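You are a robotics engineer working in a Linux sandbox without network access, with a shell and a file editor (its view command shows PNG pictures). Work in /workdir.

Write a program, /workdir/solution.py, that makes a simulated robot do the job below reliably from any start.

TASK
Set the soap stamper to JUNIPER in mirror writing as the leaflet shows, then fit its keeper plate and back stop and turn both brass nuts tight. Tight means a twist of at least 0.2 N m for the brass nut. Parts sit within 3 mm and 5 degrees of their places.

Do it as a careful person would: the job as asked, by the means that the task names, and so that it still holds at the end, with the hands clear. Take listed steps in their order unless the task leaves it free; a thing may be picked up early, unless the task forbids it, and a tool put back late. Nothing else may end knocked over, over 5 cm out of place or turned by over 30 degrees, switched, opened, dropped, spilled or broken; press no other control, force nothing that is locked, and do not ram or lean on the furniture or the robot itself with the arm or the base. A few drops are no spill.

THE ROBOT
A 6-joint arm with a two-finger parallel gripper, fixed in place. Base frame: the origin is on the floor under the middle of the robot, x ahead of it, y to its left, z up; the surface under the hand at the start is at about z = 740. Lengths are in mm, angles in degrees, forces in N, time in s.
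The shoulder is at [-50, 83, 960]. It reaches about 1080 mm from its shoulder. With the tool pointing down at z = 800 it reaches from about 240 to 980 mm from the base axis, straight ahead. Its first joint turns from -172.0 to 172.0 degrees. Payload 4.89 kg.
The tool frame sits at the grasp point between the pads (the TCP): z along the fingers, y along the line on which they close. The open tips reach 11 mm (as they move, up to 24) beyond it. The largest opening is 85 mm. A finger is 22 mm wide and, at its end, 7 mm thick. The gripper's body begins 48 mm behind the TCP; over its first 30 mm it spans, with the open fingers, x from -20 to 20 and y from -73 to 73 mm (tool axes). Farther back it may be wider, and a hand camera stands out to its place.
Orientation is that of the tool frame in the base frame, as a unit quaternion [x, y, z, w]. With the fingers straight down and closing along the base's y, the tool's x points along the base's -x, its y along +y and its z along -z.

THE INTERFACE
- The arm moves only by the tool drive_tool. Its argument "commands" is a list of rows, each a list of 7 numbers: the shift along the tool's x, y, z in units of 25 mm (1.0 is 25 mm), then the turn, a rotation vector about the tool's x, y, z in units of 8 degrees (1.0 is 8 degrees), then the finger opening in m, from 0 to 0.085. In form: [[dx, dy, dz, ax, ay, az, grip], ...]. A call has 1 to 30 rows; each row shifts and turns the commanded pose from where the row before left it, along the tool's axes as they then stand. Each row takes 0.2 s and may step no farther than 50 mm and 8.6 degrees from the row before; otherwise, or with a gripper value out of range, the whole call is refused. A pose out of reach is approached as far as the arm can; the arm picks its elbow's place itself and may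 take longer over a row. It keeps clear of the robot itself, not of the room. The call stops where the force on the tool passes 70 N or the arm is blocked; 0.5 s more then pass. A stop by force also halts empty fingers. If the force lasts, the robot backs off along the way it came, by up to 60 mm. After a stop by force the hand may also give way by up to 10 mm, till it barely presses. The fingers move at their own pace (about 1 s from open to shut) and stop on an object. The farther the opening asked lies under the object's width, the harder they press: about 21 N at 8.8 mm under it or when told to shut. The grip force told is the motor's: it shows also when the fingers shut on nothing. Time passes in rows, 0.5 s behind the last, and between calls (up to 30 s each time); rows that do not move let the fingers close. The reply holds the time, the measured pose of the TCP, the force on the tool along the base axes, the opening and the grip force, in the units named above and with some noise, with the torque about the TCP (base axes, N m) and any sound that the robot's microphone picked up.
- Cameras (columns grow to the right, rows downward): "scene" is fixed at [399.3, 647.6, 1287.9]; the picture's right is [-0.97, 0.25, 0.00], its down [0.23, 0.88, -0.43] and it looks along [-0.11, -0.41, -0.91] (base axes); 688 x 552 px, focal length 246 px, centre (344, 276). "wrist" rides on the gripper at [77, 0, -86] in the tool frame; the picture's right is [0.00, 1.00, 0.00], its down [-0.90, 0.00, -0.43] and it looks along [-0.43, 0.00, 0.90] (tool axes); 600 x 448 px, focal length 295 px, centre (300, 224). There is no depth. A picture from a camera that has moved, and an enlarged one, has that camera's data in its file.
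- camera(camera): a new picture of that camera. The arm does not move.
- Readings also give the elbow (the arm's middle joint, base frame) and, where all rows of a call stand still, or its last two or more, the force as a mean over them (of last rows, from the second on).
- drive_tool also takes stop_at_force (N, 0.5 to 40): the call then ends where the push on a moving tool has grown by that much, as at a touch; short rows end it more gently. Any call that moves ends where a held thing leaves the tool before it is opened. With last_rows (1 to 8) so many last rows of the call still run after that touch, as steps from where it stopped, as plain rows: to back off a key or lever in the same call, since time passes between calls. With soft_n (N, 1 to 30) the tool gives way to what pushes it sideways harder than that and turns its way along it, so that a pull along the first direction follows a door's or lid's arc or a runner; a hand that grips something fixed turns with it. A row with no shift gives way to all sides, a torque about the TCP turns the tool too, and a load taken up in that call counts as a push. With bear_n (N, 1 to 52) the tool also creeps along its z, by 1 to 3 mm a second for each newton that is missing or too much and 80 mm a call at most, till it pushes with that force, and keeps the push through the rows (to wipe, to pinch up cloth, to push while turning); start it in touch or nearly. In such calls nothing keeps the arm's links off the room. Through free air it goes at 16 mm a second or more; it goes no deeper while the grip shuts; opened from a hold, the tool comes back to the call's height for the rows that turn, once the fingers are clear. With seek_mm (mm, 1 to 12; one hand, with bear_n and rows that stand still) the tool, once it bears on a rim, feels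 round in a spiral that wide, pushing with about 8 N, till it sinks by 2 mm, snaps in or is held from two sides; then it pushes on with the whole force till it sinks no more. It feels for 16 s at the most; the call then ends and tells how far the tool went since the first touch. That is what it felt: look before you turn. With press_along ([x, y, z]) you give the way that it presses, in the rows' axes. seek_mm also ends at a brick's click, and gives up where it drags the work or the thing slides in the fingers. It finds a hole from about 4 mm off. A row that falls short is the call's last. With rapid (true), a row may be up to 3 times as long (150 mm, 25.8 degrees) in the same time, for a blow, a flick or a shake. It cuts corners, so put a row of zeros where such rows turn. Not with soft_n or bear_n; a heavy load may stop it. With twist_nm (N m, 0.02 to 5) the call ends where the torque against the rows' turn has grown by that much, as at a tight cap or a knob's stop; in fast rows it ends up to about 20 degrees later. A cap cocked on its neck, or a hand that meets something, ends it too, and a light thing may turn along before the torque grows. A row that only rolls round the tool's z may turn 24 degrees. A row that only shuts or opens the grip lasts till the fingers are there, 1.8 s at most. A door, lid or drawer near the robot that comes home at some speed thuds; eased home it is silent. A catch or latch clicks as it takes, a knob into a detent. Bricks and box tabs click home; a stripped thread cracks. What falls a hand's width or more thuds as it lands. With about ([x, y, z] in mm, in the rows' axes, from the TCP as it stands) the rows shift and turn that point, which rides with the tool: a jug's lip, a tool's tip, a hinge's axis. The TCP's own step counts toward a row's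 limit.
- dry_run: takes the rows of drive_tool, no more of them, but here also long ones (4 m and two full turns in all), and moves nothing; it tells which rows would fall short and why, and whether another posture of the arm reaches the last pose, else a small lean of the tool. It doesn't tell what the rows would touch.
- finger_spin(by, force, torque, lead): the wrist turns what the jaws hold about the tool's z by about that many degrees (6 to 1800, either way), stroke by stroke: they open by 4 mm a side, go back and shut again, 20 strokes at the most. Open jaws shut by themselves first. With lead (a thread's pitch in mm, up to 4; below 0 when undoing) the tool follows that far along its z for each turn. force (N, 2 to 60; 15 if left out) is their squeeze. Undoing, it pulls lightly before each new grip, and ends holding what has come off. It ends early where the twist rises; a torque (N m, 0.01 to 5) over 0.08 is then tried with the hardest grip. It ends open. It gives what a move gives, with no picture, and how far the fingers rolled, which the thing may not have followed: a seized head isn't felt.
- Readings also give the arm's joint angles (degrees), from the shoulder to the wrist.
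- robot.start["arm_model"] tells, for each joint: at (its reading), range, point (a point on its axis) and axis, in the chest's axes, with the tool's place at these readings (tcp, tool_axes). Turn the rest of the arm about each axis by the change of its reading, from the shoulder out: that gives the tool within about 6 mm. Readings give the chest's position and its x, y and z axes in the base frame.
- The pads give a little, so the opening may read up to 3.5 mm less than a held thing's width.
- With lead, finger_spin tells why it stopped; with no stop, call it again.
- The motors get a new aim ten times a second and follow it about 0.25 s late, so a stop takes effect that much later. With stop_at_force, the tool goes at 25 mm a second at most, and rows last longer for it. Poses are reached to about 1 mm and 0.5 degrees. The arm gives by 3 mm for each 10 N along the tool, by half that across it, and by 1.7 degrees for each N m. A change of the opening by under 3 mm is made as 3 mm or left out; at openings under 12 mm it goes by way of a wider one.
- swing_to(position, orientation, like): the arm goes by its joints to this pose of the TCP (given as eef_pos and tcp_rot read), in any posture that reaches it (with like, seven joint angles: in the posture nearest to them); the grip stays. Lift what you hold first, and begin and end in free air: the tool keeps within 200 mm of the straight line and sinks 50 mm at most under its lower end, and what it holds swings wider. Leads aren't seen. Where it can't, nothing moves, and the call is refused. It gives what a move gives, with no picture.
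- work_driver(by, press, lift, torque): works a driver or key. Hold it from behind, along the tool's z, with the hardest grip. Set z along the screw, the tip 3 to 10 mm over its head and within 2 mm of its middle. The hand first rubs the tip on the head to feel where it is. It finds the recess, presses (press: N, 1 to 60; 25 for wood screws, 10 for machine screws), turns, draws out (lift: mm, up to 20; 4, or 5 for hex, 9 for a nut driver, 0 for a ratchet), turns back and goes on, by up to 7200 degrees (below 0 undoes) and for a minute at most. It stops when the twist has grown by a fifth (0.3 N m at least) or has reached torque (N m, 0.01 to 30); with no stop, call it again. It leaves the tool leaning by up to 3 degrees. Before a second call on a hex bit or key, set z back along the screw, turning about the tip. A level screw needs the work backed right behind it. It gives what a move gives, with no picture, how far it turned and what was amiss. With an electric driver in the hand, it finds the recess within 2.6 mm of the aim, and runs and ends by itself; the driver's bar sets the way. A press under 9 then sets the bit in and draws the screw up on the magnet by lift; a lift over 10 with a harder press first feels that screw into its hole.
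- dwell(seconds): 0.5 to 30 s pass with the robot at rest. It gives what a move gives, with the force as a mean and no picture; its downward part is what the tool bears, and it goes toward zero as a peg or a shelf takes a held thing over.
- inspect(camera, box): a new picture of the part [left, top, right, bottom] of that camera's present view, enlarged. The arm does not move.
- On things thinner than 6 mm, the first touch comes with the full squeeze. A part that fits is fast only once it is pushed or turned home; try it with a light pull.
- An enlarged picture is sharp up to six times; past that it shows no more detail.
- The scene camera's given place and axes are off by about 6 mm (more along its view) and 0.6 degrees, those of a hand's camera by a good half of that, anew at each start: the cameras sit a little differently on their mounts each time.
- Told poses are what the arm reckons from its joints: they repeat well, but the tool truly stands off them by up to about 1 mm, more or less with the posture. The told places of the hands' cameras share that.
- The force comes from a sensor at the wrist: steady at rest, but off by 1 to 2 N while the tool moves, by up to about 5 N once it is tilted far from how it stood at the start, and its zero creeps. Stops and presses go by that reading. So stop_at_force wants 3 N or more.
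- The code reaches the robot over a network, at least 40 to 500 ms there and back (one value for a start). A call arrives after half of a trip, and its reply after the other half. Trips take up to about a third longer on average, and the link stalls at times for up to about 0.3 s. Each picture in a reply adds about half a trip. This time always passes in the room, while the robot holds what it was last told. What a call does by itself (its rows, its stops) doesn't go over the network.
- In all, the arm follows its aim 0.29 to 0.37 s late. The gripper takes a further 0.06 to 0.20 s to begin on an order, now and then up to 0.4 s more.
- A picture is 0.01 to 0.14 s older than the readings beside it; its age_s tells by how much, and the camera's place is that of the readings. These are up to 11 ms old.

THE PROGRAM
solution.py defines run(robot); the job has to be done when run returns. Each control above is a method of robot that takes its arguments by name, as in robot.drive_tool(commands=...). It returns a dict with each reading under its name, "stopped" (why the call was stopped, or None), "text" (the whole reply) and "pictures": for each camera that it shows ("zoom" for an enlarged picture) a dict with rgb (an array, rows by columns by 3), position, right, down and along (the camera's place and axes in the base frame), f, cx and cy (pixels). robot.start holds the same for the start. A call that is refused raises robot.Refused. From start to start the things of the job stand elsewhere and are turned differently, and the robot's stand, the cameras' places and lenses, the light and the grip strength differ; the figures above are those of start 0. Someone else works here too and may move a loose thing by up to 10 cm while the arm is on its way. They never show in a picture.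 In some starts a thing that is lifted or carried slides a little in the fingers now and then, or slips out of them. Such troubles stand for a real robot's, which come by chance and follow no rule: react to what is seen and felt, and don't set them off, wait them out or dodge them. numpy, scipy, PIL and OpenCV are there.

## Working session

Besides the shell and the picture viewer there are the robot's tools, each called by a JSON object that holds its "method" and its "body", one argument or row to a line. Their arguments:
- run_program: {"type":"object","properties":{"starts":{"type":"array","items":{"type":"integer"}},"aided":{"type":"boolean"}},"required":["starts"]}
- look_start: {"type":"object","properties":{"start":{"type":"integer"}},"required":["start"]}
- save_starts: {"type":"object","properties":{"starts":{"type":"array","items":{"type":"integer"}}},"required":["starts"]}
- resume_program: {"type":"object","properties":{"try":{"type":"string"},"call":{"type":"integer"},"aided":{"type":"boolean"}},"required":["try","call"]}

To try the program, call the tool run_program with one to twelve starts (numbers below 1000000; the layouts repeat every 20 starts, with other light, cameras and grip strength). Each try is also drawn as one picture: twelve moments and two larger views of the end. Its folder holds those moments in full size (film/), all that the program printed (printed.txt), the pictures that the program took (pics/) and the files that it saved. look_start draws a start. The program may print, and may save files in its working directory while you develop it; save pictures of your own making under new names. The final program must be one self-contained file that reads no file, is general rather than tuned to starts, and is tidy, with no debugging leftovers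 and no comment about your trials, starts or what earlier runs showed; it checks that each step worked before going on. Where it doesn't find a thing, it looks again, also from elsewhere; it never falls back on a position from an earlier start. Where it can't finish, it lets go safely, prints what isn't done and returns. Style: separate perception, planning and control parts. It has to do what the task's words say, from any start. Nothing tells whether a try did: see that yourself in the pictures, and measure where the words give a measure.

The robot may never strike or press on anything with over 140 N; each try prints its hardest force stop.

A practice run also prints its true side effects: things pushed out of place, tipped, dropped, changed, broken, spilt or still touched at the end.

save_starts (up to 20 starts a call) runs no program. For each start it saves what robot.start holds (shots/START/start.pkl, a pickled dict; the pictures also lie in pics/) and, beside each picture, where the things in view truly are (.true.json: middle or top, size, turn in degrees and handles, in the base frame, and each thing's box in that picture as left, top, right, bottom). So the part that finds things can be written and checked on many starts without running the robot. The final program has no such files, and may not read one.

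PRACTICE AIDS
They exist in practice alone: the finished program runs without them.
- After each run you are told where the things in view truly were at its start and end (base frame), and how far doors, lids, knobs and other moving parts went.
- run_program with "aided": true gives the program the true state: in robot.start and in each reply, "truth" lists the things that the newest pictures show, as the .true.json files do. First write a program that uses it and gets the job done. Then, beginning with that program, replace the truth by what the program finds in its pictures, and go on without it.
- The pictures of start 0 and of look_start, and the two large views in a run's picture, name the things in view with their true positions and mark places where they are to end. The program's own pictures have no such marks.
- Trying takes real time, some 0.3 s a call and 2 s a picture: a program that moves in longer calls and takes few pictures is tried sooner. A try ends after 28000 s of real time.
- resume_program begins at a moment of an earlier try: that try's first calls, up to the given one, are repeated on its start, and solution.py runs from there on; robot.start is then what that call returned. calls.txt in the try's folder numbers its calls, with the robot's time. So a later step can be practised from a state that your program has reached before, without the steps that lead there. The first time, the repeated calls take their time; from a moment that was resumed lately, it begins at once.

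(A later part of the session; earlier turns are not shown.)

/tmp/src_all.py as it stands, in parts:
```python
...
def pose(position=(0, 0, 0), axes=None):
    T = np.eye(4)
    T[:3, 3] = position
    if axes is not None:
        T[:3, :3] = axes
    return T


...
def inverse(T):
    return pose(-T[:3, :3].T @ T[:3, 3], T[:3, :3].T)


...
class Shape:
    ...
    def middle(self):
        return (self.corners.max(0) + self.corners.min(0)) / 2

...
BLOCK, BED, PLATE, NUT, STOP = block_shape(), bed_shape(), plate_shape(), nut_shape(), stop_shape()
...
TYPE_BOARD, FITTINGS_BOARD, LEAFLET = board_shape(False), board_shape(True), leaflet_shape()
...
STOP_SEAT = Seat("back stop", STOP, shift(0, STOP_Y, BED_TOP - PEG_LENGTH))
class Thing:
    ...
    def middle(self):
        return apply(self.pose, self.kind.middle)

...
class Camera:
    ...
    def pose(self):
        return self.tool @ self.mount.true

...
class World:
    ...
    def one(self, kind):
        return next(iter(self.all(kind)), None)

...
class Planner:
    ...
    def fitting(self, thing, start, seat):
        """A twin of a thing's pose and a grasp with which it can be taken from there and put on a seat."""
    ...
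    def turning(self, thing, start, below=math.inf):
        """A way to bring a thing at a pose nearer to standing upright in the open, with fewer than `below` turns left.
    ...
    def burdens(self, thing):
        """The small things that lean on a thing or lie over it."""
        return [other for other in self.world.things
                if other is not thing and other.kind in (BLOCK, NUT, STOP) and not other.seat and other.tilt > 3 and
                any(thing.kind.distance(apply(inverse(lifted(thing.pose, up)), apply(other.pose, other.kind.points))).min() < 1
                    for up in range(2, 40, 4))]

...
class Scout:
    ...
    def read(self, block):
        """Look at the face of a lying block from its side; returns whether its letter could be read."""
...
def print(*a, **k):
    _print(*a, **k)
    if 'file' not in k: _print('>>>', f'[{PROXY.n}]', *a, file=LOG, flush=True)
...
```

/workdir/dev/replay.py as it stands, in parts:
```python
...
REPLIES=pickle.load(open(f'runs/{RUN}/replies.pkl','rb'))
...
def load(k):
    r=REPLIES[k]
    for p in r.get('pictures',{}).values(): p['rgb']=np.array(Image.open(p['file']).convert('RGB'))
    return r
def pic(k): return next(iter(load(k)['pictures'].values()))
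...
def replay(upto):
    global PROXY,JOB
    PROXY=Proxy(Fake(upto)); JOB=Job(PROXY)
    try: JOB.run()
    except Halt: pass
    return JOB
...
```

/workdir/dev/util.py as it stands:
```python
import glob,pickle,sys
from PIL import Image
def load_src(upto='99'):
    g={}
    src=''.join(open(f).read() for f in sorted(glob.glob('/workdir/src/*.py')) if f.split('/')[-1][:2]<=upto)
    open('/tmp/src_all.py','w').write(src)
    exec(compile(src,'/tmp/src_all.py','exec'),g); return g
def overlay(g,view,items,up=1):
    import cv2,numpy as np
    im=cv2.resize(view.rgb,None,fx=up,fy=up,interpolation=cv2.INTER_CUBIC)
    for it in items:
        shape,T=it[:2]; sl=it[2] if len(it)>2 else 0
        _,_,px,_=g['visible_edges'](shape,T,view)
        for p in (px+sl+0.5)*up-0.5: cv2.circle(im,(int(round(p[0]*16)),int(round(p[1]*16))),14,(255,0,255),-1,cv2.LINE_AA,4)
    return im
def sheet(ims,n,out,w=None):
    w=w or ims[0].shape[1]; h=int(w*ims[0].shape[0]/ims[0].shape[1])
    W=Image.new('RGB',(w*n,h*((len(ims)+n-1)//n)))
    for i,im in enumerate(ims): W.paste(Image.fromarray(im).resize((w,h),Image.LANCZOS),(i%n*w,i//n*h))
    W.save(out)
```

{"method": "run_program", "body": {
  "starts": [80,84,87,90,92,71,73,75,77,65,78,81],
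  "aided": true
}}

```text
start 80: the program ran to its end; ended at 763 s after 367 calls; force stops 0; side effects: none; picture: runs/020_start80/film.png
truly, at the start (base frame, mm): stamp bed middle [616.0, 338.0, 762.0], turned -46.0 degrees; letter j block middle [545.0, 698.0, 752.0], turned -108.0 degrees; letter u block middle [645.0, 695.0, 763.0], turned 47.0 degrees; letter n block middle [685.0, 498.0, 763.0], turned -90.0 degrees; letter i block middle [626.0, 547.0, 763.0], turned -170.0 degrees; letter p block middle [563.0, 732.0, 754.0], turned 64.0 degrees; letter e block middle [585.0, 592.0, 763.0], turned 77.0 degrees; letter r block middle [548.0, 631.0, 752.0], turned -88.0 degrees; keeper plate middle [611.0, 44.0, 764.0], turned -90.0 degrees; back stop middle [691.0, 44.0, 776.0], turned -90.0 degrees; brass nut middle [691.0, 141.0, 758.0], turned 90.0 degrees; brass nut middle [678.0, -41.0, 758.0], turned -119.0 degrees; face cloth middle [611.0, -257.0, 760.0], its own corners [[631.0, -183.0, 745.0], [555.0, -246.0, 743.0], [589.0, -400.0, 743.0], [707.0, -196.0, 745.0]], 35% lying open; fittings board middle [651.0, 44.0, 750.0], turned -90.0 degrees
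truly, at the end (base frame, mm): stamp bed middle [616.0, 338.0, 762.0], turned -46.0 degrees; letter j block middle [646.0, 307.0, 768.0], turned -46.0 degrees; letter u block middle [636.0, 317.0, 768.0], turned -46.0 degrees; letter n block middle [626.0, 327.0, 768.0], turned 134.0 degrees; letter i block middle [616.0, 337.0, 768.0], turned -46.0 degrees; letter p block middle [607.0, 347.0, 768.0], turned -46.0 degrees; letter e block middle [597.0, 357.0, 768.0], turned -46.0 degrees; letter r block middle [586.0, 368.0, 768.0], turned -46.0 degrees; keeper plate middle [569.0, 272.0, 743.0], turned -44.0 degrees; back stop middle [691.0, 44.0, 776.0], turned -90.0 degrees; brass nut middle [691.0, 141.0, 758.0], turned 90.0 degrees; brass nut middle [678.0, -41.0, 758.0], turned -119.0 degrees; fittings board middle [651.0, 44.0, 750.0], turned -90.0 degrees; letter a block middle [615.0, 498.0, 763.0], turned -90.0 degrees
Mishap: the block R slipped from the fingers
Mishap: the keeper plate slipped from the fingers
Mishap: the keeper plate cannot be reached
Mishap: the keeper plate cannot be reached
Mishap: the keeper plate cannot be reached
Mishap: the keeper plate cannot be reached
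Mishap: the keeper plate cannot be reached
Mishap: the keeper plate cannot be reached
Mishap: the keeper plate cannot be reached
Mishap: the keeper plate cannot be reached
Mishap: the keeper plate cannot be reached
Mishap: the keeper plate cannot be reached
Mishap: the keeper plate cannot be reached
Mishap: the keeper plate cannot be reached
Mishap: the keeper plate cannot be reached
Not done: the keeper plate is not in place; the right nut is not in place; the left nut is not in place; the back stop is not in place; the right nut is not tight; the left nut is not tight

start 84: the program ran to its end; ended at 1154 s after 458 calls; force stops 0; side effects: none; picture: runs/020_start84/film.png
truly, at the start (base frame, mm): stamp bed middle [649.0, 209.0, 762.0], turned 180.0 degrees; letter j block middle [560.0, 477.0, 747.0], turned 21.0 degrees; letter u block middle [616.0, 619.0, 763.0], turned 139.0 degrees; letter n block middle [566.0, 513.0, 754.0], turned -166.0 degrees; letter i block middle [615.0, 540.0, 763.0], turned -90.0 degrees; letter p block middle [682.0, 683.0, 747.0], turned 170.0 degrees; letter e block middle [658.0, 629.0, 763.0], turned 99.0 degrees; letter r block middle [615.0, 494.0, 763.0], turned -90.0 degrees; keeper plate middle [615.0, 16.0, 764.0], turned -93.0 degrees; back stop middle [695.0, 12.0, 776.0], turned -93.0 degrees; brass nut middle [671.0, 107.0, 758.0], turned 64.0 degrees; brass nut middle [694.0, -125.0, 753.0], turned -180.0 degrees; letter a block middle [615.0, 448.0, 763.0], turned -90.0 degrees; letter l block middle [615.0, 586.0, 763.0], turned -90.0 degrees; type board middle [650.0, 540.0, 744.0], turned -90.0 degrees
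truly, at the end (base frame, mm): stamp bed middle [648.0, 209.0, 762.0], turned 179.0 degrees; letter j block middle [606.0, 210.0, 768.0], turned 179.0 degrees; letter u block middle [620.0, 209.0, 768.0], turned 179.0 degrees; letter n block middle [634.0, 209.0, 768.0], turned 179.0 degrees; letter i block middle [648.0, 209.0, 768.0], turned 179.0 degrees; letter p block middle [662.0, 209.0, 768.0], turned 179.0 degrees; letter e block middle [676.0, 209.0, 768.0], turned 180.0 degrees; letter r block middle [690.0, 209.0, 768.0], turned 180.0 degrees; keeper plate middle [648.0, 209.0, 771.0], turned 179.0 degrees; back stop middle [648.0, 172.0, 769.0], turned 180.0 degrees; brass nut middle [728.0, 208.0, 783.0], turned 78.0 degrees; brass nut middle [568.0, 210.0, 783.0], turned -154.0 degrees; letter a block middle [615.0, 448.0, 763.0], turned -90.0 degrees; fittings board middle [655.0, 14.0, 750.0], turned -93.0 degrees
The stamper is set and its nuts are tight.

start 87: the program ran to its end; ended at 1051 s after 460 calls; force stops 0; side effects: none; picture: runs/020_start87/film.png
truly, at the start (base frame, mm): stamp bed middle [703.0, 213.0, 762.0], turned 108.0 degrees; letter j block middle [705.0, 525.0, 763.0], turned -117.0 degrees; letter u block middle [614.0, 520.0, 754.0], turned -69.0 degrees; letter n block middle [749.0, 532.0, 763.0], turned -28.0 degrees; letter i block middle [716.0, 415.0, 763.0], turned 34.0 degrees; letter p block middle [682.0, 431.0, 763.0], turned -5.0 degrees; letter e block middle [637.0, 454.0, 763.0], turned -53.0 degrees; letter r block middle [686.0, 633.0, 754.0], turned -160.0 degrees; keeper plate middle [660.0, -50.0, 764.0], turned -90.0 degrees; back stop middle [709.0, -42.0,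 774.0], turned -90.0 degrees; brass nut middle [740.0, 47.0, 758.0], turned 90.0 degrees; brass nut middle [641.0, -189.0, 749.0], turned -94.0 degrees
truly, at the end (base frame, mm): stamp bed middle [703.0, 213.0, 762.0], turned 108.0 degrees; letter j block middle [690.0, 253.0, 768.0], turned 108.0 degrees; letter u block middle [694.0, 240.0, 768.0], turned 108.0 degrees; letter n block middle [699.0, 227.0, 768.0], turned -72.0 degrees; letter i block middle [703.0, 213.0, 768.0], turned -72.0 degrees; letter p block middle [707.0, 200.0, 768.0], turned 108.0 degrees; letter e block middle [711.0, 187.0, 768.0], turned 108.0 degrees; letter r block middle [716.0, 173.0, 768.0], turned 108.0 degrees; keeper plate middle [703.0, 213.0, 771.0], turned -72.0 degrees; back stop middle [668.0, 201.0, 769.0], turned -72.0 degrees; brass nut middle [728.0, 137.0, 783.0], turned 81.0 degrees; brass nut middle [678.0, 288.0, 783.0], turned -137.0 degrees; fittings board middle [700.0, -50.0, 750.0], turned -90.0 degrees; letter a block middle [665.0, 398.0, 763.0], turned -90.0 degrees
Mishap: the fingers missed the keeper plate
Mishap: the fingers missed the keeper plate
Mishap: the fingers missed the keeper plate
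The stamper is set and its nuts are tight.

start 90: the program ran to its end; ended at 996 s after 380 calls; force stops 0; side effects: none; picture: runs/020_start90/film.png
truly, at the start (base frame, mm): stamp bed middle [603.0, 226.0, 762.0], turned -82.0 degrees; letter j block middle [650.0, 632.0, 747.0], turned -116.0 degrees; letter n block middle [743.0, 452.0, 763.0], turned 91.0 degrees; letter i block middle [602.0, 396.0, 752.0], turned 106.0 degrees; letter p block middle [637.0, 574.0, 763.0], turned 107.0 degrees; letter e block middle [741.0, 521.0, 763.0], turned 98.0 degrees; letter r block middle [611.0, 477.0, 754.0], turned -91.0 degrees; keeper plate middle [660.0, -50.0, 764.0], turned -90.0 degrees; back stop middle [705.0, -33.0, 763.0], turned 90.0 degrees; brass nut middle [740.0, 47.0, 758.0], turned 90.0 degrees; brass nut middle [709.0, -192.0, 749.0], turned 90.0 degrees; letter a block middle [665.0, 398.0, 763.0], turned -90.0 degrees; letter l block middle [665.0, 536.0, 763.0], turned -90.0 degrees; type board middle [700.0, 490.0, 744.0], turned -90.0 degrees; letter t block middle [735.0, 490.0, 763.0], turned -90.0 degrees
truly, at the end (base frame, mm): stamp bed middle [603.0, 226.0, 762.0], turned -82.0 degrees; letter j block middle [610.0, 184.0, 768.0], turned -82.0 degrees; letter u block middle [608.0, 198.0, 768.0], turned -82.0 degrees; letter n block middle [606.0, 212.0, 768.0], turned -82.0 degrees; letter i block middle [604.0, 226.0, 768.0], turned -82.0 degrees; letter p block middle [601.0, 239.0, 768.0], turned -82.0 degrees; letter e block middle [599.0, 253.0, 768.0], turned -82.0 degrees; letter r block middle [597.0, 268.0, 768.0], turned -82.0 degrees; keeper plate middle [660.0, -50.0, 764.0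], turned -90.0 degrees; back stop middle [705.0, -33.0, 763.0], turned 90.0 degrees; brass nut middle [740.0, 47.0, 758.0], turned 90.0 degrees; brass nut middle [709.0, -192.0, 749.0], turned 90.0 degrees; fittings board middle [700.0, -50.0, 750.0], turned -90.0 degrees; face cloth middle [661.0, -357.0, 760.0], its own corners [[680.0, -284.0, 745.0], [605.0, -346.0, 743.0], [639.0, -501.0, 743.0], [757.0, -296.0, 745.0]], 35% lying open
Mishap: the keeper plate cannot be reached
Mishap: the keeper plate cannot be reached
Mishap: the keeper plate cannot be reached
Mishap: the keeper plate cannot be reached
Mishap: the keeper plate cannot be reached
Mishap: the keeper plate cannot be reached
Mishap: the keeper plate cannot be reached
Mishap: the keeper plate cannot be reached
Mishap: the keeper plate cannot be reached
Mishap: the keeper plate cannot be reached
Mishap: the keeper plate cannot be reached
Mishap: the keeper plate cannot be reached
Mishap: the keeper plate cannot be reached
Mishap: the keeper plate cannot be reached
Not done: the keeper plate is not in place; the right nut is not in place; the left nut is not in place; the back stop is not in place; the right nut is not tight; the left nut is not tight

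start 92: the program ran to its end; ended at 1111 s after 518 calls; force stops 0; side effects: none; picture: runs/020_start92/film.png
truly, at the start (base frame, mm): stamp bed middle [603.0, 279.0, 762.0], turned -14.0 degrees; letter j block middle [607.0, 554.0, 747.0], turned -123.0 degrees; letter u block middle [716.0, 736.0, 747.0], turned -132.0 degrees; letter n block middle [735.0, 498.0, 763.0], turned -90.0 degrees; letter i block middle [730.0, 674.0, 763.0], turned -114.0 degrees; letter p block middle [611.0, 720.0, 754.0], turned -50.0 degrees; letter e block middle [688.0, 574.0, 763.0], turned -83.0 degrees; letter r block middle [674.0, 671.0, 763.0], turned -16.0 degrees; keeper plate middle [660.0, 50.0, 764.0], turned -90.0 degrees; back stop middle [751.0, -25.0, 756.0], turned -178.0 degrees; brass nut middle [739.0, 132.0, 758.0], turned 46.0 degrees; brass nut middle [750.0, -97.0, 753.0], turned 7.0 degrees; fittings board middle [700.0, 50.0, 750.0], turned -90.0 degrees
truly, at the end (base frame, mm): stamp bed middle [603.0, 279.0, 762.0], turned -14.0 degrees; letter j block middle [645.0, 269.0, 768.0], turned -14.0 degrees; letter u block middle [631.0, 272.0, 768.0], turned -14.0 degrees; letter n block middle [618.0, 276.0, 768.0], turned 166.0 degrees; letter i block middle [604.0, 279.0, 768.0], turned 166.0 degrees; letter p block middle [590.0, 282.0, 768.0], turned -14.0 degrees; letter e block middle [577.0, 286.0, 768.0], turned -14.0 degrees; letter r block middle [562.0, 289.0, 768.0], turned -14.0 degrees; keeper plate middle [604.0, 279.0, 771.0], turned -14.0 degrees; back stop middle [612.0, 315.0, 769.0], turned -14.0 degrees; brass nut middle [525.0, 298.0, 783.0], turned 56.0 degrees; brass nut middle [681.0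, 260.0, 783.0], turned -97.0 degrees; letter a block middle [665.0, 498.0, 763.0], turned -90.0 degrees
Mishap: the row leaves no room for the last block
The stamper is set and its nuts are tight.

start 71: the program ran to its end; ended at 981 s after 368 calls; force stops 0; side effects: none; picture: runs/020_start71/film.png
truly, at the start (base frame, mm): stamp bed middle [624.0, 164.0, 762.0], turned -40.0 degrees; letter j block middle [691.0, 522.0, 763.0], turned -141.0 degrees; letter u block middle [735.0, 580.0, 754.0], turned 5.0 degrees; letter n block middle [722.0, 466.0, 763.0], turned -85.0 degrees; letter i block middle [641.0, 375.0, 763.0], turned 72.0 degrees; letter p block middle [637.0, 538.0, 763.0], turned 33.0 degrees; letter e block middle [599.0, 469.0, 752.0], turned 69.0 degrees; letter r block middle [695.0, 368.0, 763.0], turned -47.0 degrees; keeper plate middle [660.0, -100.0, 764.0], turned -90.0 degrees; back stop middle [740.0, -100.0, 776.0], turned -90.0 degrees; brass nut middle [717.0, 6.0, 758.0], turned 99.0 degrees; brass nut middle [743.0, -241.0, 749.0], turned -87.0 degrees; fittings board middle [700.0, -100.0, 750.0], turned -90.0 degrees; letter a block middle [671.0, 334.0, 763.0], turned -87.0 degrees
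truly, at the end (base frame, mm): stamp bed middle [624.0, 164.0, 762.0], turned -40.0 degrees; letter j block middle [656.0, 136.0, 768.0], turned -40.0 degrees; letter u block middle [646.0, 145.0, 768.0], turned -40.0 degrees; letter n block middle [636.0, 155.0, 768.0], turned 140.0 degrees; letter i block middle [625.0, 164.0, 768.0], turned 139.0 degrees; letter p block middle [614.0, 173.0, 768.0], turned -40.0 degrees; letter e block middle [603.0, 182.0, 768.0], turned -41.0 degrees; letter r block middle [592.0, 191.0, 768.0], turned -40.0 degrees; keeper plate middle [624.0, 164.0, 771.0], turned 139.0 degrees; back stop middle [648.0, 192.0, 769.0], turned 139.0 degrees; brass nut middle [685.0, 112.0, 783.0], turned 81.0 degrees; brass nut middle [563.0, 216.0, 783.0], turned -129.0 degrees; letter a block middle [671.0, 334.0, 763.0], turned -87.0 degrees; letter l block middle [665.0, 472.0, 763.0], turned -87.0 degrees; type board middle [702.0, 427.0, 744.0], turned -87.0 degrees
The stamper is set and its nuts are tight.

start 73: the program ran to its end; ended at 1124 s after 439 calls; force stops 0; side effects: none; picture: runs/020_start73/film.png
truly, at the start (base frame, mm): stamp bed middle [539.0, 354.0, 762.0], turned -28.0 degrees; letter j block middle [639.0, 685.0, 763.0], turned -50.0 degrees; letter n block middle [513.0, 620.0, 754.0], turned -165.0 degrees; letter i block middle [592.0, 593.0, 763.0], turned -62.0 degrees; letter e block middle [635.0, 544.0, 763.0], turned -90.0 degrees; letter r block middle [608.0, 507.0, 763.0], turned 2.0 degrees; keeper plate middle [556.0, 46.0, 764.0], turned -94.0 degrees; back stop middle [635.0, 40.0, 776.0], turned -94.0 degrees; brass nut middle [642.0, 137.0, 758.0], turned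 86.0 degrees; brass nut middle [638.0, -77.0, 758.0], turned 39.0 degrees; letter a block middle [565.0, 498.0, 763.0], turned -90.0 degrees
truly, at the end (base frame, mm): stamp bed middle [539.0, 354.0, 762.0], turned -28.0 degrees; letter j block middle [577.0, 334.0, 768.0], turned -28.0 degrees; letter u block middle [565.0, 341.0, 768.0], turned -28.0 degrees; letter n block middle [552.0, 347.0, 768.0], turned -28.0 degrees; letter i block middle [540.0, 353.0, 768.0], turned 152.0 degrees; letter p block middle [527.0, 360.0, 768.0], turned -28.0 degrees; letter e block middle [515.0, 367.0, 768.0], turned -28.0 degrees; letter r block middle [502.0, 374.0, 768.0], turned -28.0 degrees; keeper plate middle [539.0, 353.0, 771.0], turned 152.0 degrees; back stop middle [556.0, 386.0, 769.0], turned 152.0 degrees; brass nut middle [610.0, 316.0, 783.0], turned 71.0 degrees; brass nut middle [469.0, 392.0, 783.0], turned 50.0 degrees; letter a block middle [565.0, 498.0, 763.0], turned -90.0 degrees; type board middle [600.0, 590.0, 744.0], turned -90.0 degrees; letter l block middle [565.0, 636.0, 763.0], turned -90.0 degrees; letter t block middle [635.0, 590.0, 763.0], turned -90.0 degrees
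The stamper is set and its nuts are tight.

start 75: the program ran to its end; ended at 872 s after 384 calls; force stops 0; side effects: none; picture: runs/020_start75/film.png
truly, at the start (base frame, mm): stamp bed middle [566.0, 132.0, 762.0], turned 161.0 degrees; letter j block middle [625.0, 388.0, 763.0], turned 89.0 degrees; letter u block middle [538.0, 534.0, 763.0], turned -148.0 degrees; letter n block middle [494.0, 415.0, 752.0], turned 102.0 degrees; keeper plate middle [560.0, -108.0, 764.0], turned -90.0 degrees; back stop middle [640.0, -108.0, 776.0], turned -90.0 degrees; brass nut middle [645.0, -26.0, 758.0], turned -61.0 degrees; brass nut middle [640.0, -205.0, 758.0], turned 90.0 degrees; fittings board middle [600.0, -108.0, 750.0], turned -90.0 degrees; face cloth middle [561.0, -407.0, 760.0], its own corners [[581.0, -333.0, 745.0], [505.0, -396.0, 743.0], [539.0, -550.0, 743.0], [657.0, -346.0, 745.0]], 35% lying open
truly, at the end (base frame, mm): stamp bed middle [566.0, 132.0, 762.0], turned 161.0 degrees; letter j block middle [525.0, 146.0, 768.0], turned 161.0 degrees; letter u block middle [539.0, 141.0, 768.0], turned 161.0 degrees; letter n block middle [552.0, 137.0, 768.0], turned 161.0 degrees; letter i block middle [565.0, 132.0, 768.0], turned 161.0 degrees; letter p block middle [578.0, 127.0, 768.0], turned 161.0 degrees; letter e block middle [592.0, 124.0, 768.0], turned 161.0 degrees; letter r block middle [606.0, 118.0, 768.0], turned 161.0 degrees; keeper plate middle [566.0, 132.0, 771.0], turned 161.0 degrees; back stop middle [554.0, 97.0, 769.0], turned 161.0 degrees; brass nut middle [641.0, 106.0, 783.0], turned -113.0 degrees; brass nut middle [490.0, 158.0, 783.0], turned 137.0 degrees; letter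 a block middle [565.0, 348.0, 763.0], turned -90.0 degrees; fittings board middle [601.0, -108.0, 750.0], turned -91.0 degrees
The stamper is set and its nuts are tight.

start 77: the program ran to its end; ended at 1129 s after 465 calls; force stops 0; side effects: none; picture: runs/020_start77/film.png
truly, at the start (base frame, mm): stamp bed middle [671.0, 178.0, 762.0], turned 71.0 degrees; letter j block middle [698.0, 484.0, 763.0], turned -180.0 degrees; letter u block middle [568.0, 561.0, 754.0], turned -58.0 degrees; letter n block middle [621.0, 471.0, 754.0], turned -170.0 degrees; letter i block middle [737.0, 587.0, 747.0], turned 15.0 degrees; letter p block middle [620.0, 379.0, 754.0], turned -177.0 degrees; letter e block middle [743.0, 493.0, 763.0], turned -127.0 degrees; letter r block middle [684.0, 586.0, 747.0], turned 92.0 degrees; keeper plate middle [659.0, -91.0, 764.0], turned -87.0 degrees; back stop middle [739.0, -88.0, 776.0], turned -87.0 degrees; brass nut middle [678.0, -240.0, 749.0], turned -89.0 degrees; brass nut middle [744.0, -184.0, 758.0], turned 93.0 degrees; letter l block middle [665.0, 486.0, 763.0], turned -90.0 degrees; letter a block middle [665.0, 348.0, 763.0], turned -90.0 degrees
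truly, at the end (base frame, mm): stamp bed middle [671.0, 178.0, 762.0], turned 71.0 degrees; letter n block middle [675.0, 192.0, 768.0], turned 71.0 degrees; letter i block middle [671.0, 178.0, 768.0], turned 71.0 degrees; letter p block middle [667.0, 165.0, 768.0], turned 71.0 degrees; letter e block middle [662.0, 152.0, 768.0], turned 71.0 degrees; letter r block middle [657.0, 138.0, 768.0], turned 71.0 degrees; keeper plate middle [670.0, 177.0, 771.0], turned 71.0 degrees; back stop middle [635.0, 189.0, 769.0], turned 71.0 degrees; brass nut middle [696.0, 254.0, 783.0], turned -75.0 degrees; brass nut middle [645.0, 102.0, 783.0], turned 145.0 degrees; letter a block middle [665.0, 348.0, 763.0], turned -90.0 degrees; fittings board middle [699.0, -89.0, 750.0], turned -87.0 degrees
The stamper is set and its nuts are tight.

start 65: the program ran to its end; ended at 1065 s after 520 calls; force stops 0; side effects: none; picture: runs/020_start65/film.png
truly, at the start (base frame, mm): stamp bed middle [573.0, 153.0, 762.0], turned -143.0 degrees; letter j block middle [659.0, 373.0, 763.0], turned -99.0 degrees; letter u block middle [660.0, 546.0, 763.0], turned -59.0 degrees; letter n block middle [671.0, 339.0, 763.0], turned -88.0 degrees; letter i block middle [646.0, 429.0, 763.0], turned 21.0 degrees; letter p block middle [564.0, 491.0, 747.0], turned 172.0 degrees; letter e block middle [768.0, 514.0, 754.0], turned 76.0 degrees; letter r block middle [560.0, 366.0, 747.0], turned 153.0 degrees; keeper plate middle [600.0, -105.0, 764.0], turned -101.0 degrees; back stop middle [679.0, -120.0, 776.0], turned -101.0 degrees; brass nut middle [697.0, -25.0, 758.0], turned 79.0 degrees; brass nut middle [637.0, -209.0, 758.0], turned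 -155.0 degrees; fittings board middle [639.0, -113.0, 750.0], turned -101.0 degrees
truly, at the end (base frame, mm): stamp bed middle [572.0, 153.0, 762.0], turned -143.0 degrees; letter j block middle [538.0, 127.0, 768.0], turned -143.0 degrees; letter u block middle [550.0, 135.0, 768.0], turned -143.0 degrees; letter n block middle [561.0, 144.0, 768.0], turned 37.0 degrees; letter i block middle [572.0, 152.0, 768.0], turned 37.0 degrees; letter p block middle [583.0, 161.0, 768.0], turned -143.0 degrees; letter e block middle [594.0, 170.0, 768.0], turned -143.0 degrees; letter r block middle [605.0, 178.0, 768.0], turned -143.0 degrees; keeper plate middle [572.0, 153.0, 771.0], turned -143.0 degrees; back stop middle [595.0, 124.0, 769.0], turned -143.0 degrees; brass nut middle [509.0, 104.0, 783.0], turned 60.0 degrees; brass nut middle [636.0, 201.0, 783.0], turned -151.0 degrees; letter a block middle [615.0, 348.0, 763.0], turned -90.0 degrees; type board middle [650.0, 440.0, 744.0], turned -90.0 degrees; letter l block middle [615.0, 486.0, 763.0], turned -90.0 degrees; letter t block middle [685.0, 440.0, 763.0], turned -90.0 degrees
Mishap: the fingers met something at the block J
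Mishap: the block cannot be reached
Mishap: the block is not where it was
Mishap: the block is not where it was
The stamper is set and its nuts are tight.

start 78: the program ran to its end; ended at 859 s after 370 calls; force stops 0; side effects: none; picture: runs/020_start78/film.png
truly, at the start (base frame, mm): stamp bed middle [621.0, 224.0, 762.0], turned 121.0 degrees; letter n block middle [658.0, 387.0, 763.0], turned -145.0 degrees; letter i block middle [606.0, 666.0, 754.0], turned -75.0 degrees; letter p block middle [565.0, 445.0, 754.0], turned 17.0 degrees; letter e block middle [685.0, 444.0, 763.0], turned -90.0 degrees; keeper plate middle [610.0, -50.0, 764.0], turned -90.0 degrees; back stop middle [690.0, -50.0, 776.0], turned -90.0 degrees; brass nut middle [626.0, -191.0, 749.0], turned -63.0 degrees; brass nut middle [699.0, 31.0, 758.0], turned -99.0 degrees; letter a block middle [615.0, 398.0, 763.0], turned -90.0 degrees; letter l block middle [615.0, 536.0, 763.0], turned -90.0 degrees; type board middle [650.0, 490.0, 744.0], turned -90.0 degrees
truly, at the end (base frame, mm): stamp bed middle [621.0, 223.0, 762.0], turned 121.0 degrees; letter i block middle [621.0, 224.0, 768.0], turned -59.0 degrees; letter p block middle [628.0, 212.0, 768.0], turned 121.0 degrees; letter e block middle [635.0, 200.0, 768.0], turned 121.0 degrees; letter r block middle [642.0, 188.0, 768.0], turned 121.0 degrees; keeper plate middle [621.0, 224.0, 771.0], turned -59.0 degrees; back stop middle [589.0, 205.0, 769.0], turned -60.0 degrees; brass nut middle [580.0, 292.0, 783.0], turned -110.0 degrees; brass nut middle [662.0, 155.0, 783.0], turned -96.0 degrees; letter a block middle [615.0, 398.0, 763.0], turned -90.0 degrees; fittings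 board middle [650.0, -50.0, 750.0], turned -90.0 degrees
Mishap: the nut slipped from the fingers
The stamper is set and its nuts are tight.

start 81: the program ran to its end; ended at 962 s after 372 calls; force stops 0; side effects: none; picture: runs/020_start81/film.png
truly, at the start (base frame, mm): stamp bed middle [554.0, 161.0, 762.0], turned -122.0 degrees; letter j block middle [539.0, 385.0, 763.0], turned 152.0 degrees; letter u block middle [562.0, 555.0, 763.0], turned 98.0 degrees; letter n block middle [635.0, 348.0, 763.0], turned -90.0 degrees; letter i block middle [592.0, 422.0, 763.0], turned 131.0 degrees; letter p block middle [511.0, 546.0, 754.0], turned -129.0 degrees; letter e block middle [619.0, 494.0, 763.0], turned -24.0 degrees; letter r block middle [508.0, 326.0, 747.0], turned -70.0 degrees; keeper plate middle [560.0, -100.0, 764.0], turned -90.0 degrees; back stop middle [640.0, -100.0, 776.0], turned -90.0 degrees; brass nut middle [618.0, -175.0, 758.0], turned -146.0 degrees; brass nut middle [595.0, -233.0, 749.0], turned -73.0 degrees; letter a block middle [565.0, 348.0, 763.0], turned -90.0 degrees; letter l block middle [565.0, 486.0, 763.0], turned -90.0 degrees; type board middle [600.0, 440.0, 744.0], turned -90.0 degrees; letter t block middle [635.0, 440.0, 763.0], turned -90.0 degrees
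truly, at the end (base frame, mm): stamp bed middle [553.0, 162.0, 762.0], turned -122.0 degrees; letter j block middle [531.0, 125.0, 768.0], turned -122.0 degrees; letter u block middle [538.0, 137.0, 768.0], turned -122.0 degrees; letter n block middle [546.0, 149.0, 768.0], turned 58.0 degrees; letter i block middle [553.0, 161.0, 768.0], turned -122.0 degrees; letter p block middle [561.0, 173.0, 768.0], turned -122.0 degrees; letter e block middle [568.0, 185.0, 768.0], turned -122.0 degrees; letter r block middle [576.0, 198.0, 768.0], turned -123.0 degrees; keeper plate middle [553.0, 162.0, 771.0], turned -121.0 degrees; back stop middle [585.0, 142.0, 769.0], turned -121.0 degrees; brass nut middle [595.0, 230.0, 783.0], turned -160.0 degrees; brass nut middle [511.0, 94.0, 783.0], turned 21.0 degrees; letter a block middle [565.0, 348.0, 763.0], turned -90.0 degrees; type board middle [600.0, 440.0, 744.0], turned -90.0 degrees; letter l block middle [565.0, 486.0, 763.0], turned -90.0 degrees; letter t block middle [635.0, 440.0, 763.0], turned -90.0 degrees
The stamper is set and its nuts are tight.
```

```bash
cd /workdir
n=$(grep -n "keeper plate slipped" runs/020_start80/log.txt | head -1 | cut -d: -f1); sed -n "$((n-8)),$((n+14))p" runs/020_start80/log.txt | cut -c1-170; echo ====; grep -n "stop\b\|plate" runs/020_start90/log.txt | grep -v drive_tool | cut -c1-170 | head -20
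```

```text
[299]   bed True [615.34 337.27 739.52] -45.96 s0.85
[300]   row doubtful [] [ 42.74  28.71  14.77   0.65 -13.22 -27.38 -42.94]
[300] TAKE keeper plate [610.4  43.9 763.3] tilt 0 s0.85 ~keeper pl d=[-0.62 -0.07 -0.73] tilt 0 dyaw -179.8 lean 0 w44.0 o60.0 cpu 53
[302]   track keeper plate [609.9  43.3 763.2] tilt 0 s0.79 ~keeper pl d=[-1.11 -0.75 -0.81] tilt 0 dyaw 0.2 
[304]     drive_tool {'stop_at_force': 7} stop= F=[-0.4, 0.1, 1.0] Tz=0.03 p=[609.2, 43.6, 802.6] gap=60.0
[305]     drive_tool {'stop_at_force': 7} stop= F=[-0.1, -0.2, 1.3] Tz=0.03 p=[609.7, 43.7, 783.9] gap=60.0
[308]   load [ 0.95  0.2  -0.01] [-0.  -0.6 -0.2] s0.73  d=[-0.63 -0.4  -0.78] tilt 0 dyaw 0.2
[311]     drive_tool {} stop=row 20: the held thing left the to F=[-0.7, -0.9, 0.8] Tz=0.02 p=[614.5, 335.7, 821.8] gap=32.1
>>> [311] Mishap: the keeper plate slipped from the fingers
[311]   lose keeper plate [614.2 336.3 801. ] tilt 0 s0.73 ~letter i  d=[-1.82 -0.66 33.01] tilt 0 dyaw 0.1
[312] look_over [614. 336. 740.] (180, 1)
[318] examine [574. 265. 755.] -> keeper plate [568.9 271.7 742.3] tilt 0 s0.87 ~keeper pl d=[-0.12 -0.25 -0.68] tilt 0 dyaw 179.5
>>> [318] Mishap: the keeper plate cannot be reached
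[322] examine [569. 272. 742.] -> keeper plate [568.8 271.8 742.3] tilt 0 s0.87 ~keeper pl d=[-0.21 -0.19 -0.7 ] tilt 0 dyaw 179.5
>>> [322] Mishap: the keeper plate cannot be reached
[326] examine [569. 272. 742.] -> keeper plate [568.8 271.8 742.3] tilt 0 s0.87 ~keeper pl d=[-0.19 -0.19 -0.72] tilt 0 dyaw 179.5
>>> [326] Mishap: the keeper plate cannot be reached
[330] examine [569. 272. 742.] -> keeper plate [568.9 271.6 742.3] tilt 0 s0.86 ~keeper pl d=[-0.11 -0.37 -0.7 ] tilt 0 dyaw 179.5
>>> [330] Mishap: the keeper plate cannot be reached
[334] examine [569. 272. 742.] -> keeper plate [568.8 271.7 742.3] tilt 0 s0.86 ~keeper pl d=[-0.22 -0.29 -0.73] tilt 0 dyaw 179.5
>>> [334] Mishap: the keeper plate cannot be reached
[338] examine [569. 272. 742.] -> keeper plate [569.  271.7 742.3] tilt 0 s0.86 ~keeper pl d=[-0.03 -0.29 -0.68] tilt 0 dyaw 179.5
>>> [338] Mishap: the keeper plate cannot be reached
====
5:[33]   glance back stop [915.  -84.  764.3] tilt 180 s0.51 ~back stop d=[210.   -50.99   1.32] tilt 62 dyaw -81.7 
9:[45]   glance back stop [706.2 -33.3 755.2] tilt 90 s0.74 ~back stop d=[ 1.2  -0.25 -7.78] tilt 62 dyaw -179.8 
10:[46]   glance back stop [643.  -55.5 755.1] tilt 90 s0.58 ~keeper pl d=[-17.    -5.52  -8.86] tilt 0 dyaw -179.9 
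11:[51] examine [706. -33. 755.] -> back stop [705.8 -33.1 761.6] tilt 64 s0.72 ~back stop d=[ 0.78 -0.08 -1.38] tilt 62 dyaw 0.2
31:[93]    keeper plate [659.9 -50.  763.2] tilt 0 s0.82 ~keeper pl d=[-0.07  0.04 -0.81] tilt 0 dyaw -0.0 sure
213:>>> [327] Mishap: the keeper plate cannot be reached
214:[331] examine [660. -50. 763.] -> keeper plate [660.2 -50.2 763.3] tilt 0 s0.84 ~keeper pl d=[ 0.19 -0.21 -0.74] tilt 0 dyaw -180.0
215:>>> [331] Mishap: the keeper plate cannot be reached
216:[335] examine [660. -50. 763.] -> keeper plate [660.3 -50.4 763.2] tilt 0 s0.85 ~keeper pl d=[ 0.28 -0.4  -0.84] tilt 0 dyaw 180.0
217:>>> [335] Mishap: the keeper plate cannot be reached
218:[339] examine [660. -50. 763.] -> keeper plate [660.3 -50.3 763.2] tilt 0 s0.84 ~keeper pl d=[ 0.28 -0.28 -0.76] tilt 0 dyaw 180.0
219:>>> [339] Mishap: the keeper plate cannot be reached
220:[343] examine [660. -50. 763.] -> keeper plate [660.4 -50.1 763.2] tilt 0 s0.85 ~keeper pl d=[ 0.42 -0.06 -0.8 ] tilt 0 dyaw -179.9
221:>>> [343] Mishap: the keeper plate cannot be reached
222:[347] examine [660. -50. 763.] -> keeper plate [660.3 -50.3 763.1] tilt 0 s0.85 ~keeper pl d=[ 0.28 -0.33 -0.94] tilt 0 dyaw -180.0
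223:>>> [347] Mishap: the keeper plate cannot be reached
224:[351] examine [660. -50. 763.] -> keeper plate [660.4 -50.3 763.2] tilt 0 s0.85 ~keeper pl d=[ 0.37 -0.33 -0.8 ] tilt 0 dyaw 180.0
225:>>> [351] Mishap: the keeper plate cannot be reached
226:[355] examine [660. -50. 763.] -> keeper plate [660.2 -50.3 763.3] tilt 0 s0.84 ~keeper pl d=[ 0.17 -0.32 -0.72] tilt 0 dyaw -180.0
227:>>> [355] Mishap: the keeper plate cannot be reached
```

```bash
cd /workdir && n=$(grep -n "missed the keeper" runs/020_start87/log.txt | head -1 | cut -d: -f1); sed -n "$((n-6)),$((n+40))p" runs/020_start87/log.txt | grep -v "stop= " | cut -c1-170
```

```text
[282]   row doubtful [] [ 43.08  29.12  15.09   0.99 -12.89 -27.12 -41.65]
[282] TAKE keeper plate [660.7 -49.6 763.6] tilt 0 s0.81 ~keeper pl d=[ 0.66  0.36 -0.36] tilt 0 dyaw -179.8 lean 0 w44.0 o51.0 cpu 63
[284]   track keeper plate [661.1 -48.9 763.7] tilt 0 s0.80 ~keeper pl d=[ 1.06  1.15 -0.3 ] tilt 0 dyaw -179.8 
[290]   lose keeper plate [661.1 -48.9 763.7] tilt 0 s0.80 ~keeper pl d=[ 1.06  1.15 -0.3 ] tilt 0 dyaw -179.8
>>> [290] Mishap: the fingers missed the keeper plate
[291] look_over [661. -49. 740.] (180, 1)
[297] examine [665. -49. 755.] -> keeper plate [660.8 -49.3 763.6] tilt 0 s0.88 ~keeper pl d=[ 0.82  0.7  -0.36] tilt 0 dyaw -179.9
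[297] TAKE keeper plate [660.8 -49.3 763.6] tilt 0 s0.88 ~keeper pl d=[ 0.82  0.7  -0.36] tilt 0 dyaw -179.9 lean 0 w44.0 o51.0 cpu 69
[299]   track keeper plate [660.4 -49.8 763.6] tilt 0 s0.81 ~keeper pl d=[ 0.41  0.16 -0.38] tilt 0 dyaw -179.7 
[305]   lose keeper plate [660.4 -49.8 763.6] tilt 0 s0.81 ~keeper pl d=[ 2.41  0.16 -0.38] tilt 0 dyaw -179.7
>>> [305] Mishap: the fingers missed the keeper plate
[306] look_over [660. -50. 740.] (180, 1)
[312] examine [663. -49. 755.] -> keeper plate [659.5 -49.2 763.7] tilt 0 s0.88 ~keeper pl d=[ 1.5   0.77 -0.33] tilt 0 dyaw -179.9
[312] TAKE keeper plate [659.5 -49.2 763.7] tilt 0 s0.88 ~keeper pl d=[ 1.5   0.77 -0.33] tilt 0 dyaw -179.9 lean 0 w44.0 o55.0 cpu 74
[314]   track keeper plate [659.1 -49.5 763.7] tilt 0 s0.81 ~keeper pl d=[ 1.06  0.46 -0.34] tilt 0 dyaw -179.6 
[320]   lose keeper plate [659.1 -49.5 763.7] tilt 0 s0.81 ~keeper pl d=[-4.94 -0.54 -0.34] tilt 0 dyaw 178.4
>>> [320] Mishap: the fingers missed the keeper plate
[321] look_over [659. -50. 740.] (180, 1)
[327] examine [669. -48. 755.] -> keeper plate [665.1 -48.6 763.7] tilt 0 s0.88 ~keeper pl d=[ 1.13  0.43 -0.35] tilt 0 dyaw -179.6
[327] TAKE back stop [709.9 -41.2 773.5] tilt 0 s0.88 ~back stop d=[ 0.94  0.83 -0.47] tilt 0 dyaw -179.3 lean 0 w14.0 o30.0 cpu 80
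[329]   track back stop [709.8 -40.8 773.5] tilt 0 s0.84 ~back stop d=[ 0.76  1.25 -0.46] tilt 0 dyaw -179.6 
[334] SET [486. -48. 740.] lean 0
[339]     drive_tool {'stop_at_force': 3} stop=row 9: the force on the tool chang F=[0.1, -0.2, 0.9] Tz=0.02 p=[488.3, -48.6, 785.9] gap=14.0
[341]   lose back stop [486.4 -48.4 764.9] tilt 0 s0.84 ~back stop d=[ 0.36  0.63 -0.06] tilt 0 dyaw -179.7
[342]   glance back stop [486.9 -48.6 764.8] tilt 0 s0.93 ~back stop d=[ 0.85  0.44 -0.2 ] tilt 0 dyaw -179.7 
[342] TAKE keeper plate [665.1 -48.6 763.7] tilt 0 s0.88 ~keeper pl d=[ 1.13  0.43 -0.35] tilt 0 dyaw -179.6 lean 0 w44.0 o60.0 cpu 81
[344]   track keeper plate [664.7 -48.3 763.6] tilt 0 s0.79 ~keeper pl d=[ 0.68  0.71 -0.37] tilt 0 dyaw -179.2 
[350]   load [-0.16 -0.15  0.01] [-0.  -0.3  0.3] s0.74  d=[ 0.92  1.19 -0.46] tilt 0 dyaw -179.5
[356]   load [-0.02 -0.06 -0.03] [-0.1  0.1  0. ] s0.79  d=[-0.01  1.13 -0.04] tilt 0 dyaw -179.6
[356]   bed True [703.58 213.5  740.27] 108.38 s0.82
[358]     at [ 0.56  0.34 49.4 ] r[ 0.2 -0.4  0. ]
[359]     at [-0.77  0.46 46.6 ] r[ 0.2 -0.4 -0.1]
[360]     at [ 0.55 -0.08 27.59] r[ 0.4 -0.  -0.1]
[363]   bed True [703.63 213.51 739.86] 108.37 s0.94
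```

```bash
cd /workdir && cat dev/p.py; python3 - <<'E'
import pickle
r=pickle.load(open('runs/020_start87/replies.pkl','rb'))
for i in list(range(284,291))+list(range(300,306))+list(range(315,321)):
    x=r[i]; print(i,x.get('t'),x.get('eef_pos'),x.get('force'),x.get('finger_gap'),x.get('gripper_force'),x.get('stopped'),list(x.get('pictures',{})))
E
python3 dev/p.py 020_start87 2 284 295
```

```text
import sys
RUN=sys.argv[1]
exec(open('/workdir/dev/replay.py').read())
ims=[]
for k in map(int,sys.argv[3:]):
    while not REPLIES[k].get('pictures'): k-=1
    im=pic(k)['rgb'].copy(); cv2.putText(im,str(k),(5,25),0,0.8,(255,0,255),2); ims.append(im)
n=int(sys.argv[2]); sheet(ims,n,'/tmp/a.png',min(600,1400//n))
284 None None None None None None ['zoom']
285 454.1 [660.8, -48.5, 830.5] [0.3, -0.4, 0.0] 51.1 0.1 None []
286 455.8 [660.3, -48.8, 808.0] [-0.2, -0.3, 0.0] 51.1 0.0 None []
287 457.7 [661.4, -48.6, 787.5] [0.1, -0.7, 0.4] 51.1 0.1 None []
288 459.1 [661.9, -48.8, 789.9] [0.1, -0.7, 4.7] 32.4 0.1 None []
289 460.8 [661.9, -48.8, 790.0] [0.2, -0.6, -0.2] 51.1 0.0 None []
290 462.3 [661.2, -48.6, 841.9] [0.4, -0.2, -0.8] 51.1 0.0 None []
300 485.3 [659.8, -50.5, 829.8] [0.8, -0.3, 0.2] 51.1 0.1 None []
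301 487.0 [660.4, -50.0, 808.0] [0.0, -0.3, 0.0] 51.1 0.1 None []
302 488.9 [660.0, -50.2, 787.9] [-0.1, -0.8, 0.5] 51.1 0.1 None []
303 490.3 [660.6, -50.3, 789.9] [0.5, -0.5, 3.9] 32.4 1.0 None []
304 492.0 [660.6, -50.3, 790.0] [-0.2, -0.6, -0.6] 51.1 0.0 None []
305 493.6 [660.3, -49.6, 842.8] [0.4, 0.1, -0.8] 51.1 0.0 None []
315 516.6 [658.7, -49.9, 830.2] [0.2, -0.5, 0.0] 55.3 0.0 None []
316 518.3 [659.2, -49.6, 807.1] [0.5, -0.3, 0.4] 55.3 0.0 None []
317 520.0 [659.4, -49.5, 788.0] [0.2, -0.3, 0.1] 55.3 0.1 None []
318 521.4 [659.5, -49.4, 789.6] [-1.0, -0.5, 3.1] 32.4 1.1 None []
319 522.7 [659.3, -49.5, 788.0] [0.0, -0.1, -0.2] 55.6 0.1 None []
320 524.2 [659.1, -49.3, 843.4] [0.2, 0.0, -0.7] 55.6 0.1 None []
```

View /tmp/a.png

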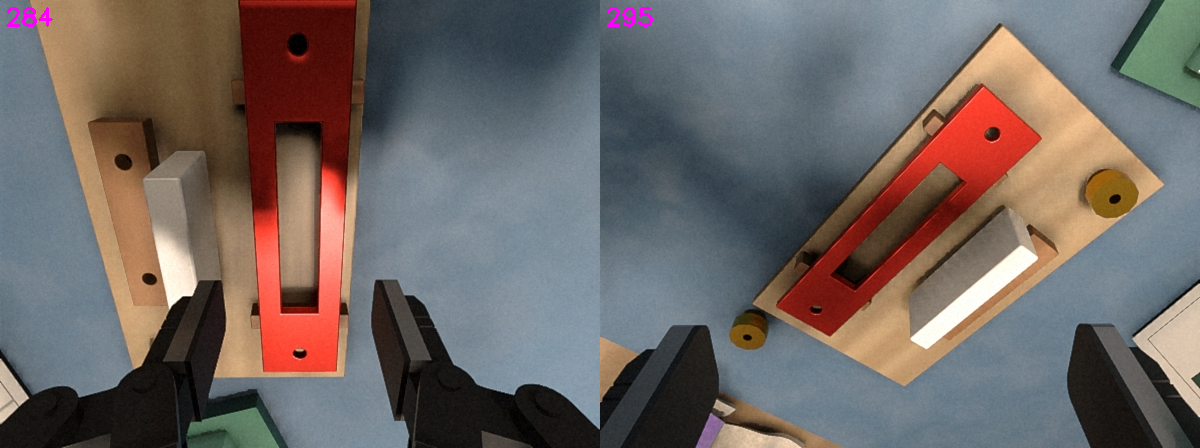

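```bash
cd /workdir && cat > /tmp/c90.py <<'E'
RUN='020_start90'; OLD=True
exec(open('/workdir/dev/replay.py').read())
J=replay(327); w=J.world; P=J.planner
import pickle
pickle.dump([(t.kind.name,t.pose,t.letter,t.seat and t.seat.name) for t in w.things],open('/tmp/w90.pkl','wb'))
for t in w.things: print(t.name,t.middle.round(1),round(t.tilt),t.sure,t.seat and t.seat.name)
st=w.one(STOP); pl=w.one(PLATE)
print(st.pose.round(2)); print('burdens',[t.name for t in P.burdens(pl)])
print('turning',P.turning(st,st.pose))
print('fitting',P.fitting(st,st.pose,STOP_SEAT))
print(inverse(w.one(FITTINGS_BOARD).pose)@st.pose)
v=[k for k in range(47,52) if REPLIES[k].get('pictures')]
sheet([pic(k)['rgb'] for k in v],2,'/tmp/a.png',600)
E
python3 /tmp/c90.py; cat dev/plan.py
```

```text
Mishap: the keeper plate cannot be reached
leaflet [965.8 132.9 838.4] 64 True None
bed [604.3 226.4 761.5] 0 False None
type board [700.2 490.8 743.8] 0 True None
fittings board [700.4 -49.8 749.7] 0 True None
nut [ 709.5 -191.9  748.9] 0 True None
block A [665.9 398.1 761.9] 0 True None
block L [665.7 536.5 761.9] 0 True None
block T [735.8 490.5 762. ] 0 True None
block R [597.6 268.  767.1] 0 True block R
block P [602.3 239.3 767.1] 0 True block P
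block N [606.8 211.7 767.1] 0 True block N
block E [599.8 253.3 767.1] 0 True block E
block J [611.1 184.  767.1] 0 True block J
block U [608.7 198.  767.1] 0 True block U
block I [604.7 225.6 767.1] 0 True block I
nut [740.4  47.4 757.4] 0 True None
back stop [705.8 -33.1 761.6] 64 True None
[[ -0.    -0.45  -0.89 728.07]
 [  1.     0.    -0.   -32.98]
 [  0.    -0.9    0.45 750.52]
 [  0.     0.     0.     1.  ]]
"""exec: source + world(RUN) from /tmp/w_RUN.pkl + solve(): the job at planner level"""
import sys,os,glob,pickle,time
_src=''.join(open(f).read() for f in sorted(glob.glob('/workdir/src/*.py'))); open('/tmp/src_all.py','w').write(_src); exec(compile(_src,'/tmp/src_all.py','exec'))
np.set_printoptions(precision=1,suppress=True,linewidth=200)
K={k.name:k for k in (BLOCK,NUT,STOP,PLATE,BED,TYPE_BOARD,FITTINGS_BOARD,LEAFLET)}
def world(RUN):
    S,table,mp,told,start=pickle.load(open(f'/workdir/dev/w_{RUN}.pkl','rb'))
    w=World(table); w.map=TableMap.__new__(TableMap); vars(w.map).update(mp)
    for n,T,l,s in S: t=w.add(Thing(K[n],T,l)); t.seat=s or None
    return w,Planner(w,Kinematics(start),Mount(told))
def bring(P,thing,seat,log):
    w=P.world
    def turn_up(t):
        plan=P.turning(t,t.pose)
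        if plan is None:
            o=P.obstacle(t)
            log.append('obst' if o else 'STUCK')
            return bool(o) and turn_up(o)
        T,g,goal=plan; log.append(f"turn(l{angle_between((T@g.tool)[:3,2],-Z):.0f},w{g.width:.0f},o{g.opening-g.width:.0f})"); t.pose=goal; return True
    for _ in range(7):
        if any(turn_up(o) for o in P.burdens(thing)): continue
        if P.fitting(thing,thing.pose,seat): thing.pose=w.bed.pose@seat.pose; thing.seat=seat; return True
        if not turn_up(thing): return False
    return FalseTraceback (most recent call last):
  File "/tmp/c90.py", line 8, in <module>
    print(st.pose.round(2)); print('burdens',[t.name for t in P.burdens(pl)])
                                                              ~~~~~~~~~^^^^
  File "/tmp/src_all.py", line 1374, in burdens
    any(thing.kind.distance(apply(inverse(lifted(thing.pose, up)), apply(other.pose, other.kind.points))).min() < 1
    ~~~^^^^^^^^^^^^^^^^^^^^^^^^^^^^^^^^^^^^^^^^^^^^^^^^^^^^^^^^^^^^^^^^^^^^^^^^^^^^^^^^^^^^^^^^^^^^^^^^^^^^^^^^^^^^
        for up in range(2, 40, 4))]
        ^^^^^^^^^^^^^^^^^^^^^^^^^^
  File "/tmp/src_all.py", line 1374, in <genexpr>
    any(thing.kind.distance(apply(inverse(lifted(thing.pose, up)), apply(other.pose, other.kind.points))).min() < 1
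        ^^^^^^^^^^
AttributeError: 'NoneType' object has no attribute 'kind'
```

View /tmp/a.png

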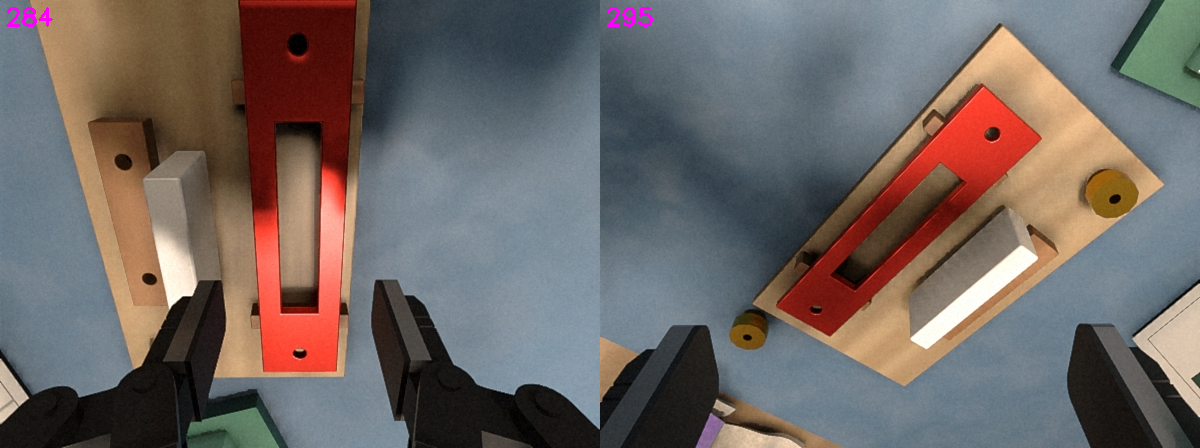

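```bash
cd /workdir && sed -i 's/replay(327)/replay(326)/; /^for t in w.things: print/d' /tmp/c90.py && python3 /tmp/c90.py
```

```text
[[ -0.    -0.45  -0.89 728.07]
 [  1.     0.    -0.   -32.98]
 [  0.    -0.9    0.45 750.52]
 [  0.     0.     0.     1.  ]]
burdens ['back stop']
turning None
fitting None
[[ -1.    -0.     0.   -16.8 ]
 [ -0.    -0.44  -0.9   27.65]
 [  0.    -0.9    0.44  11.22]
 [  0.     0.     0.     1.  ]]
```

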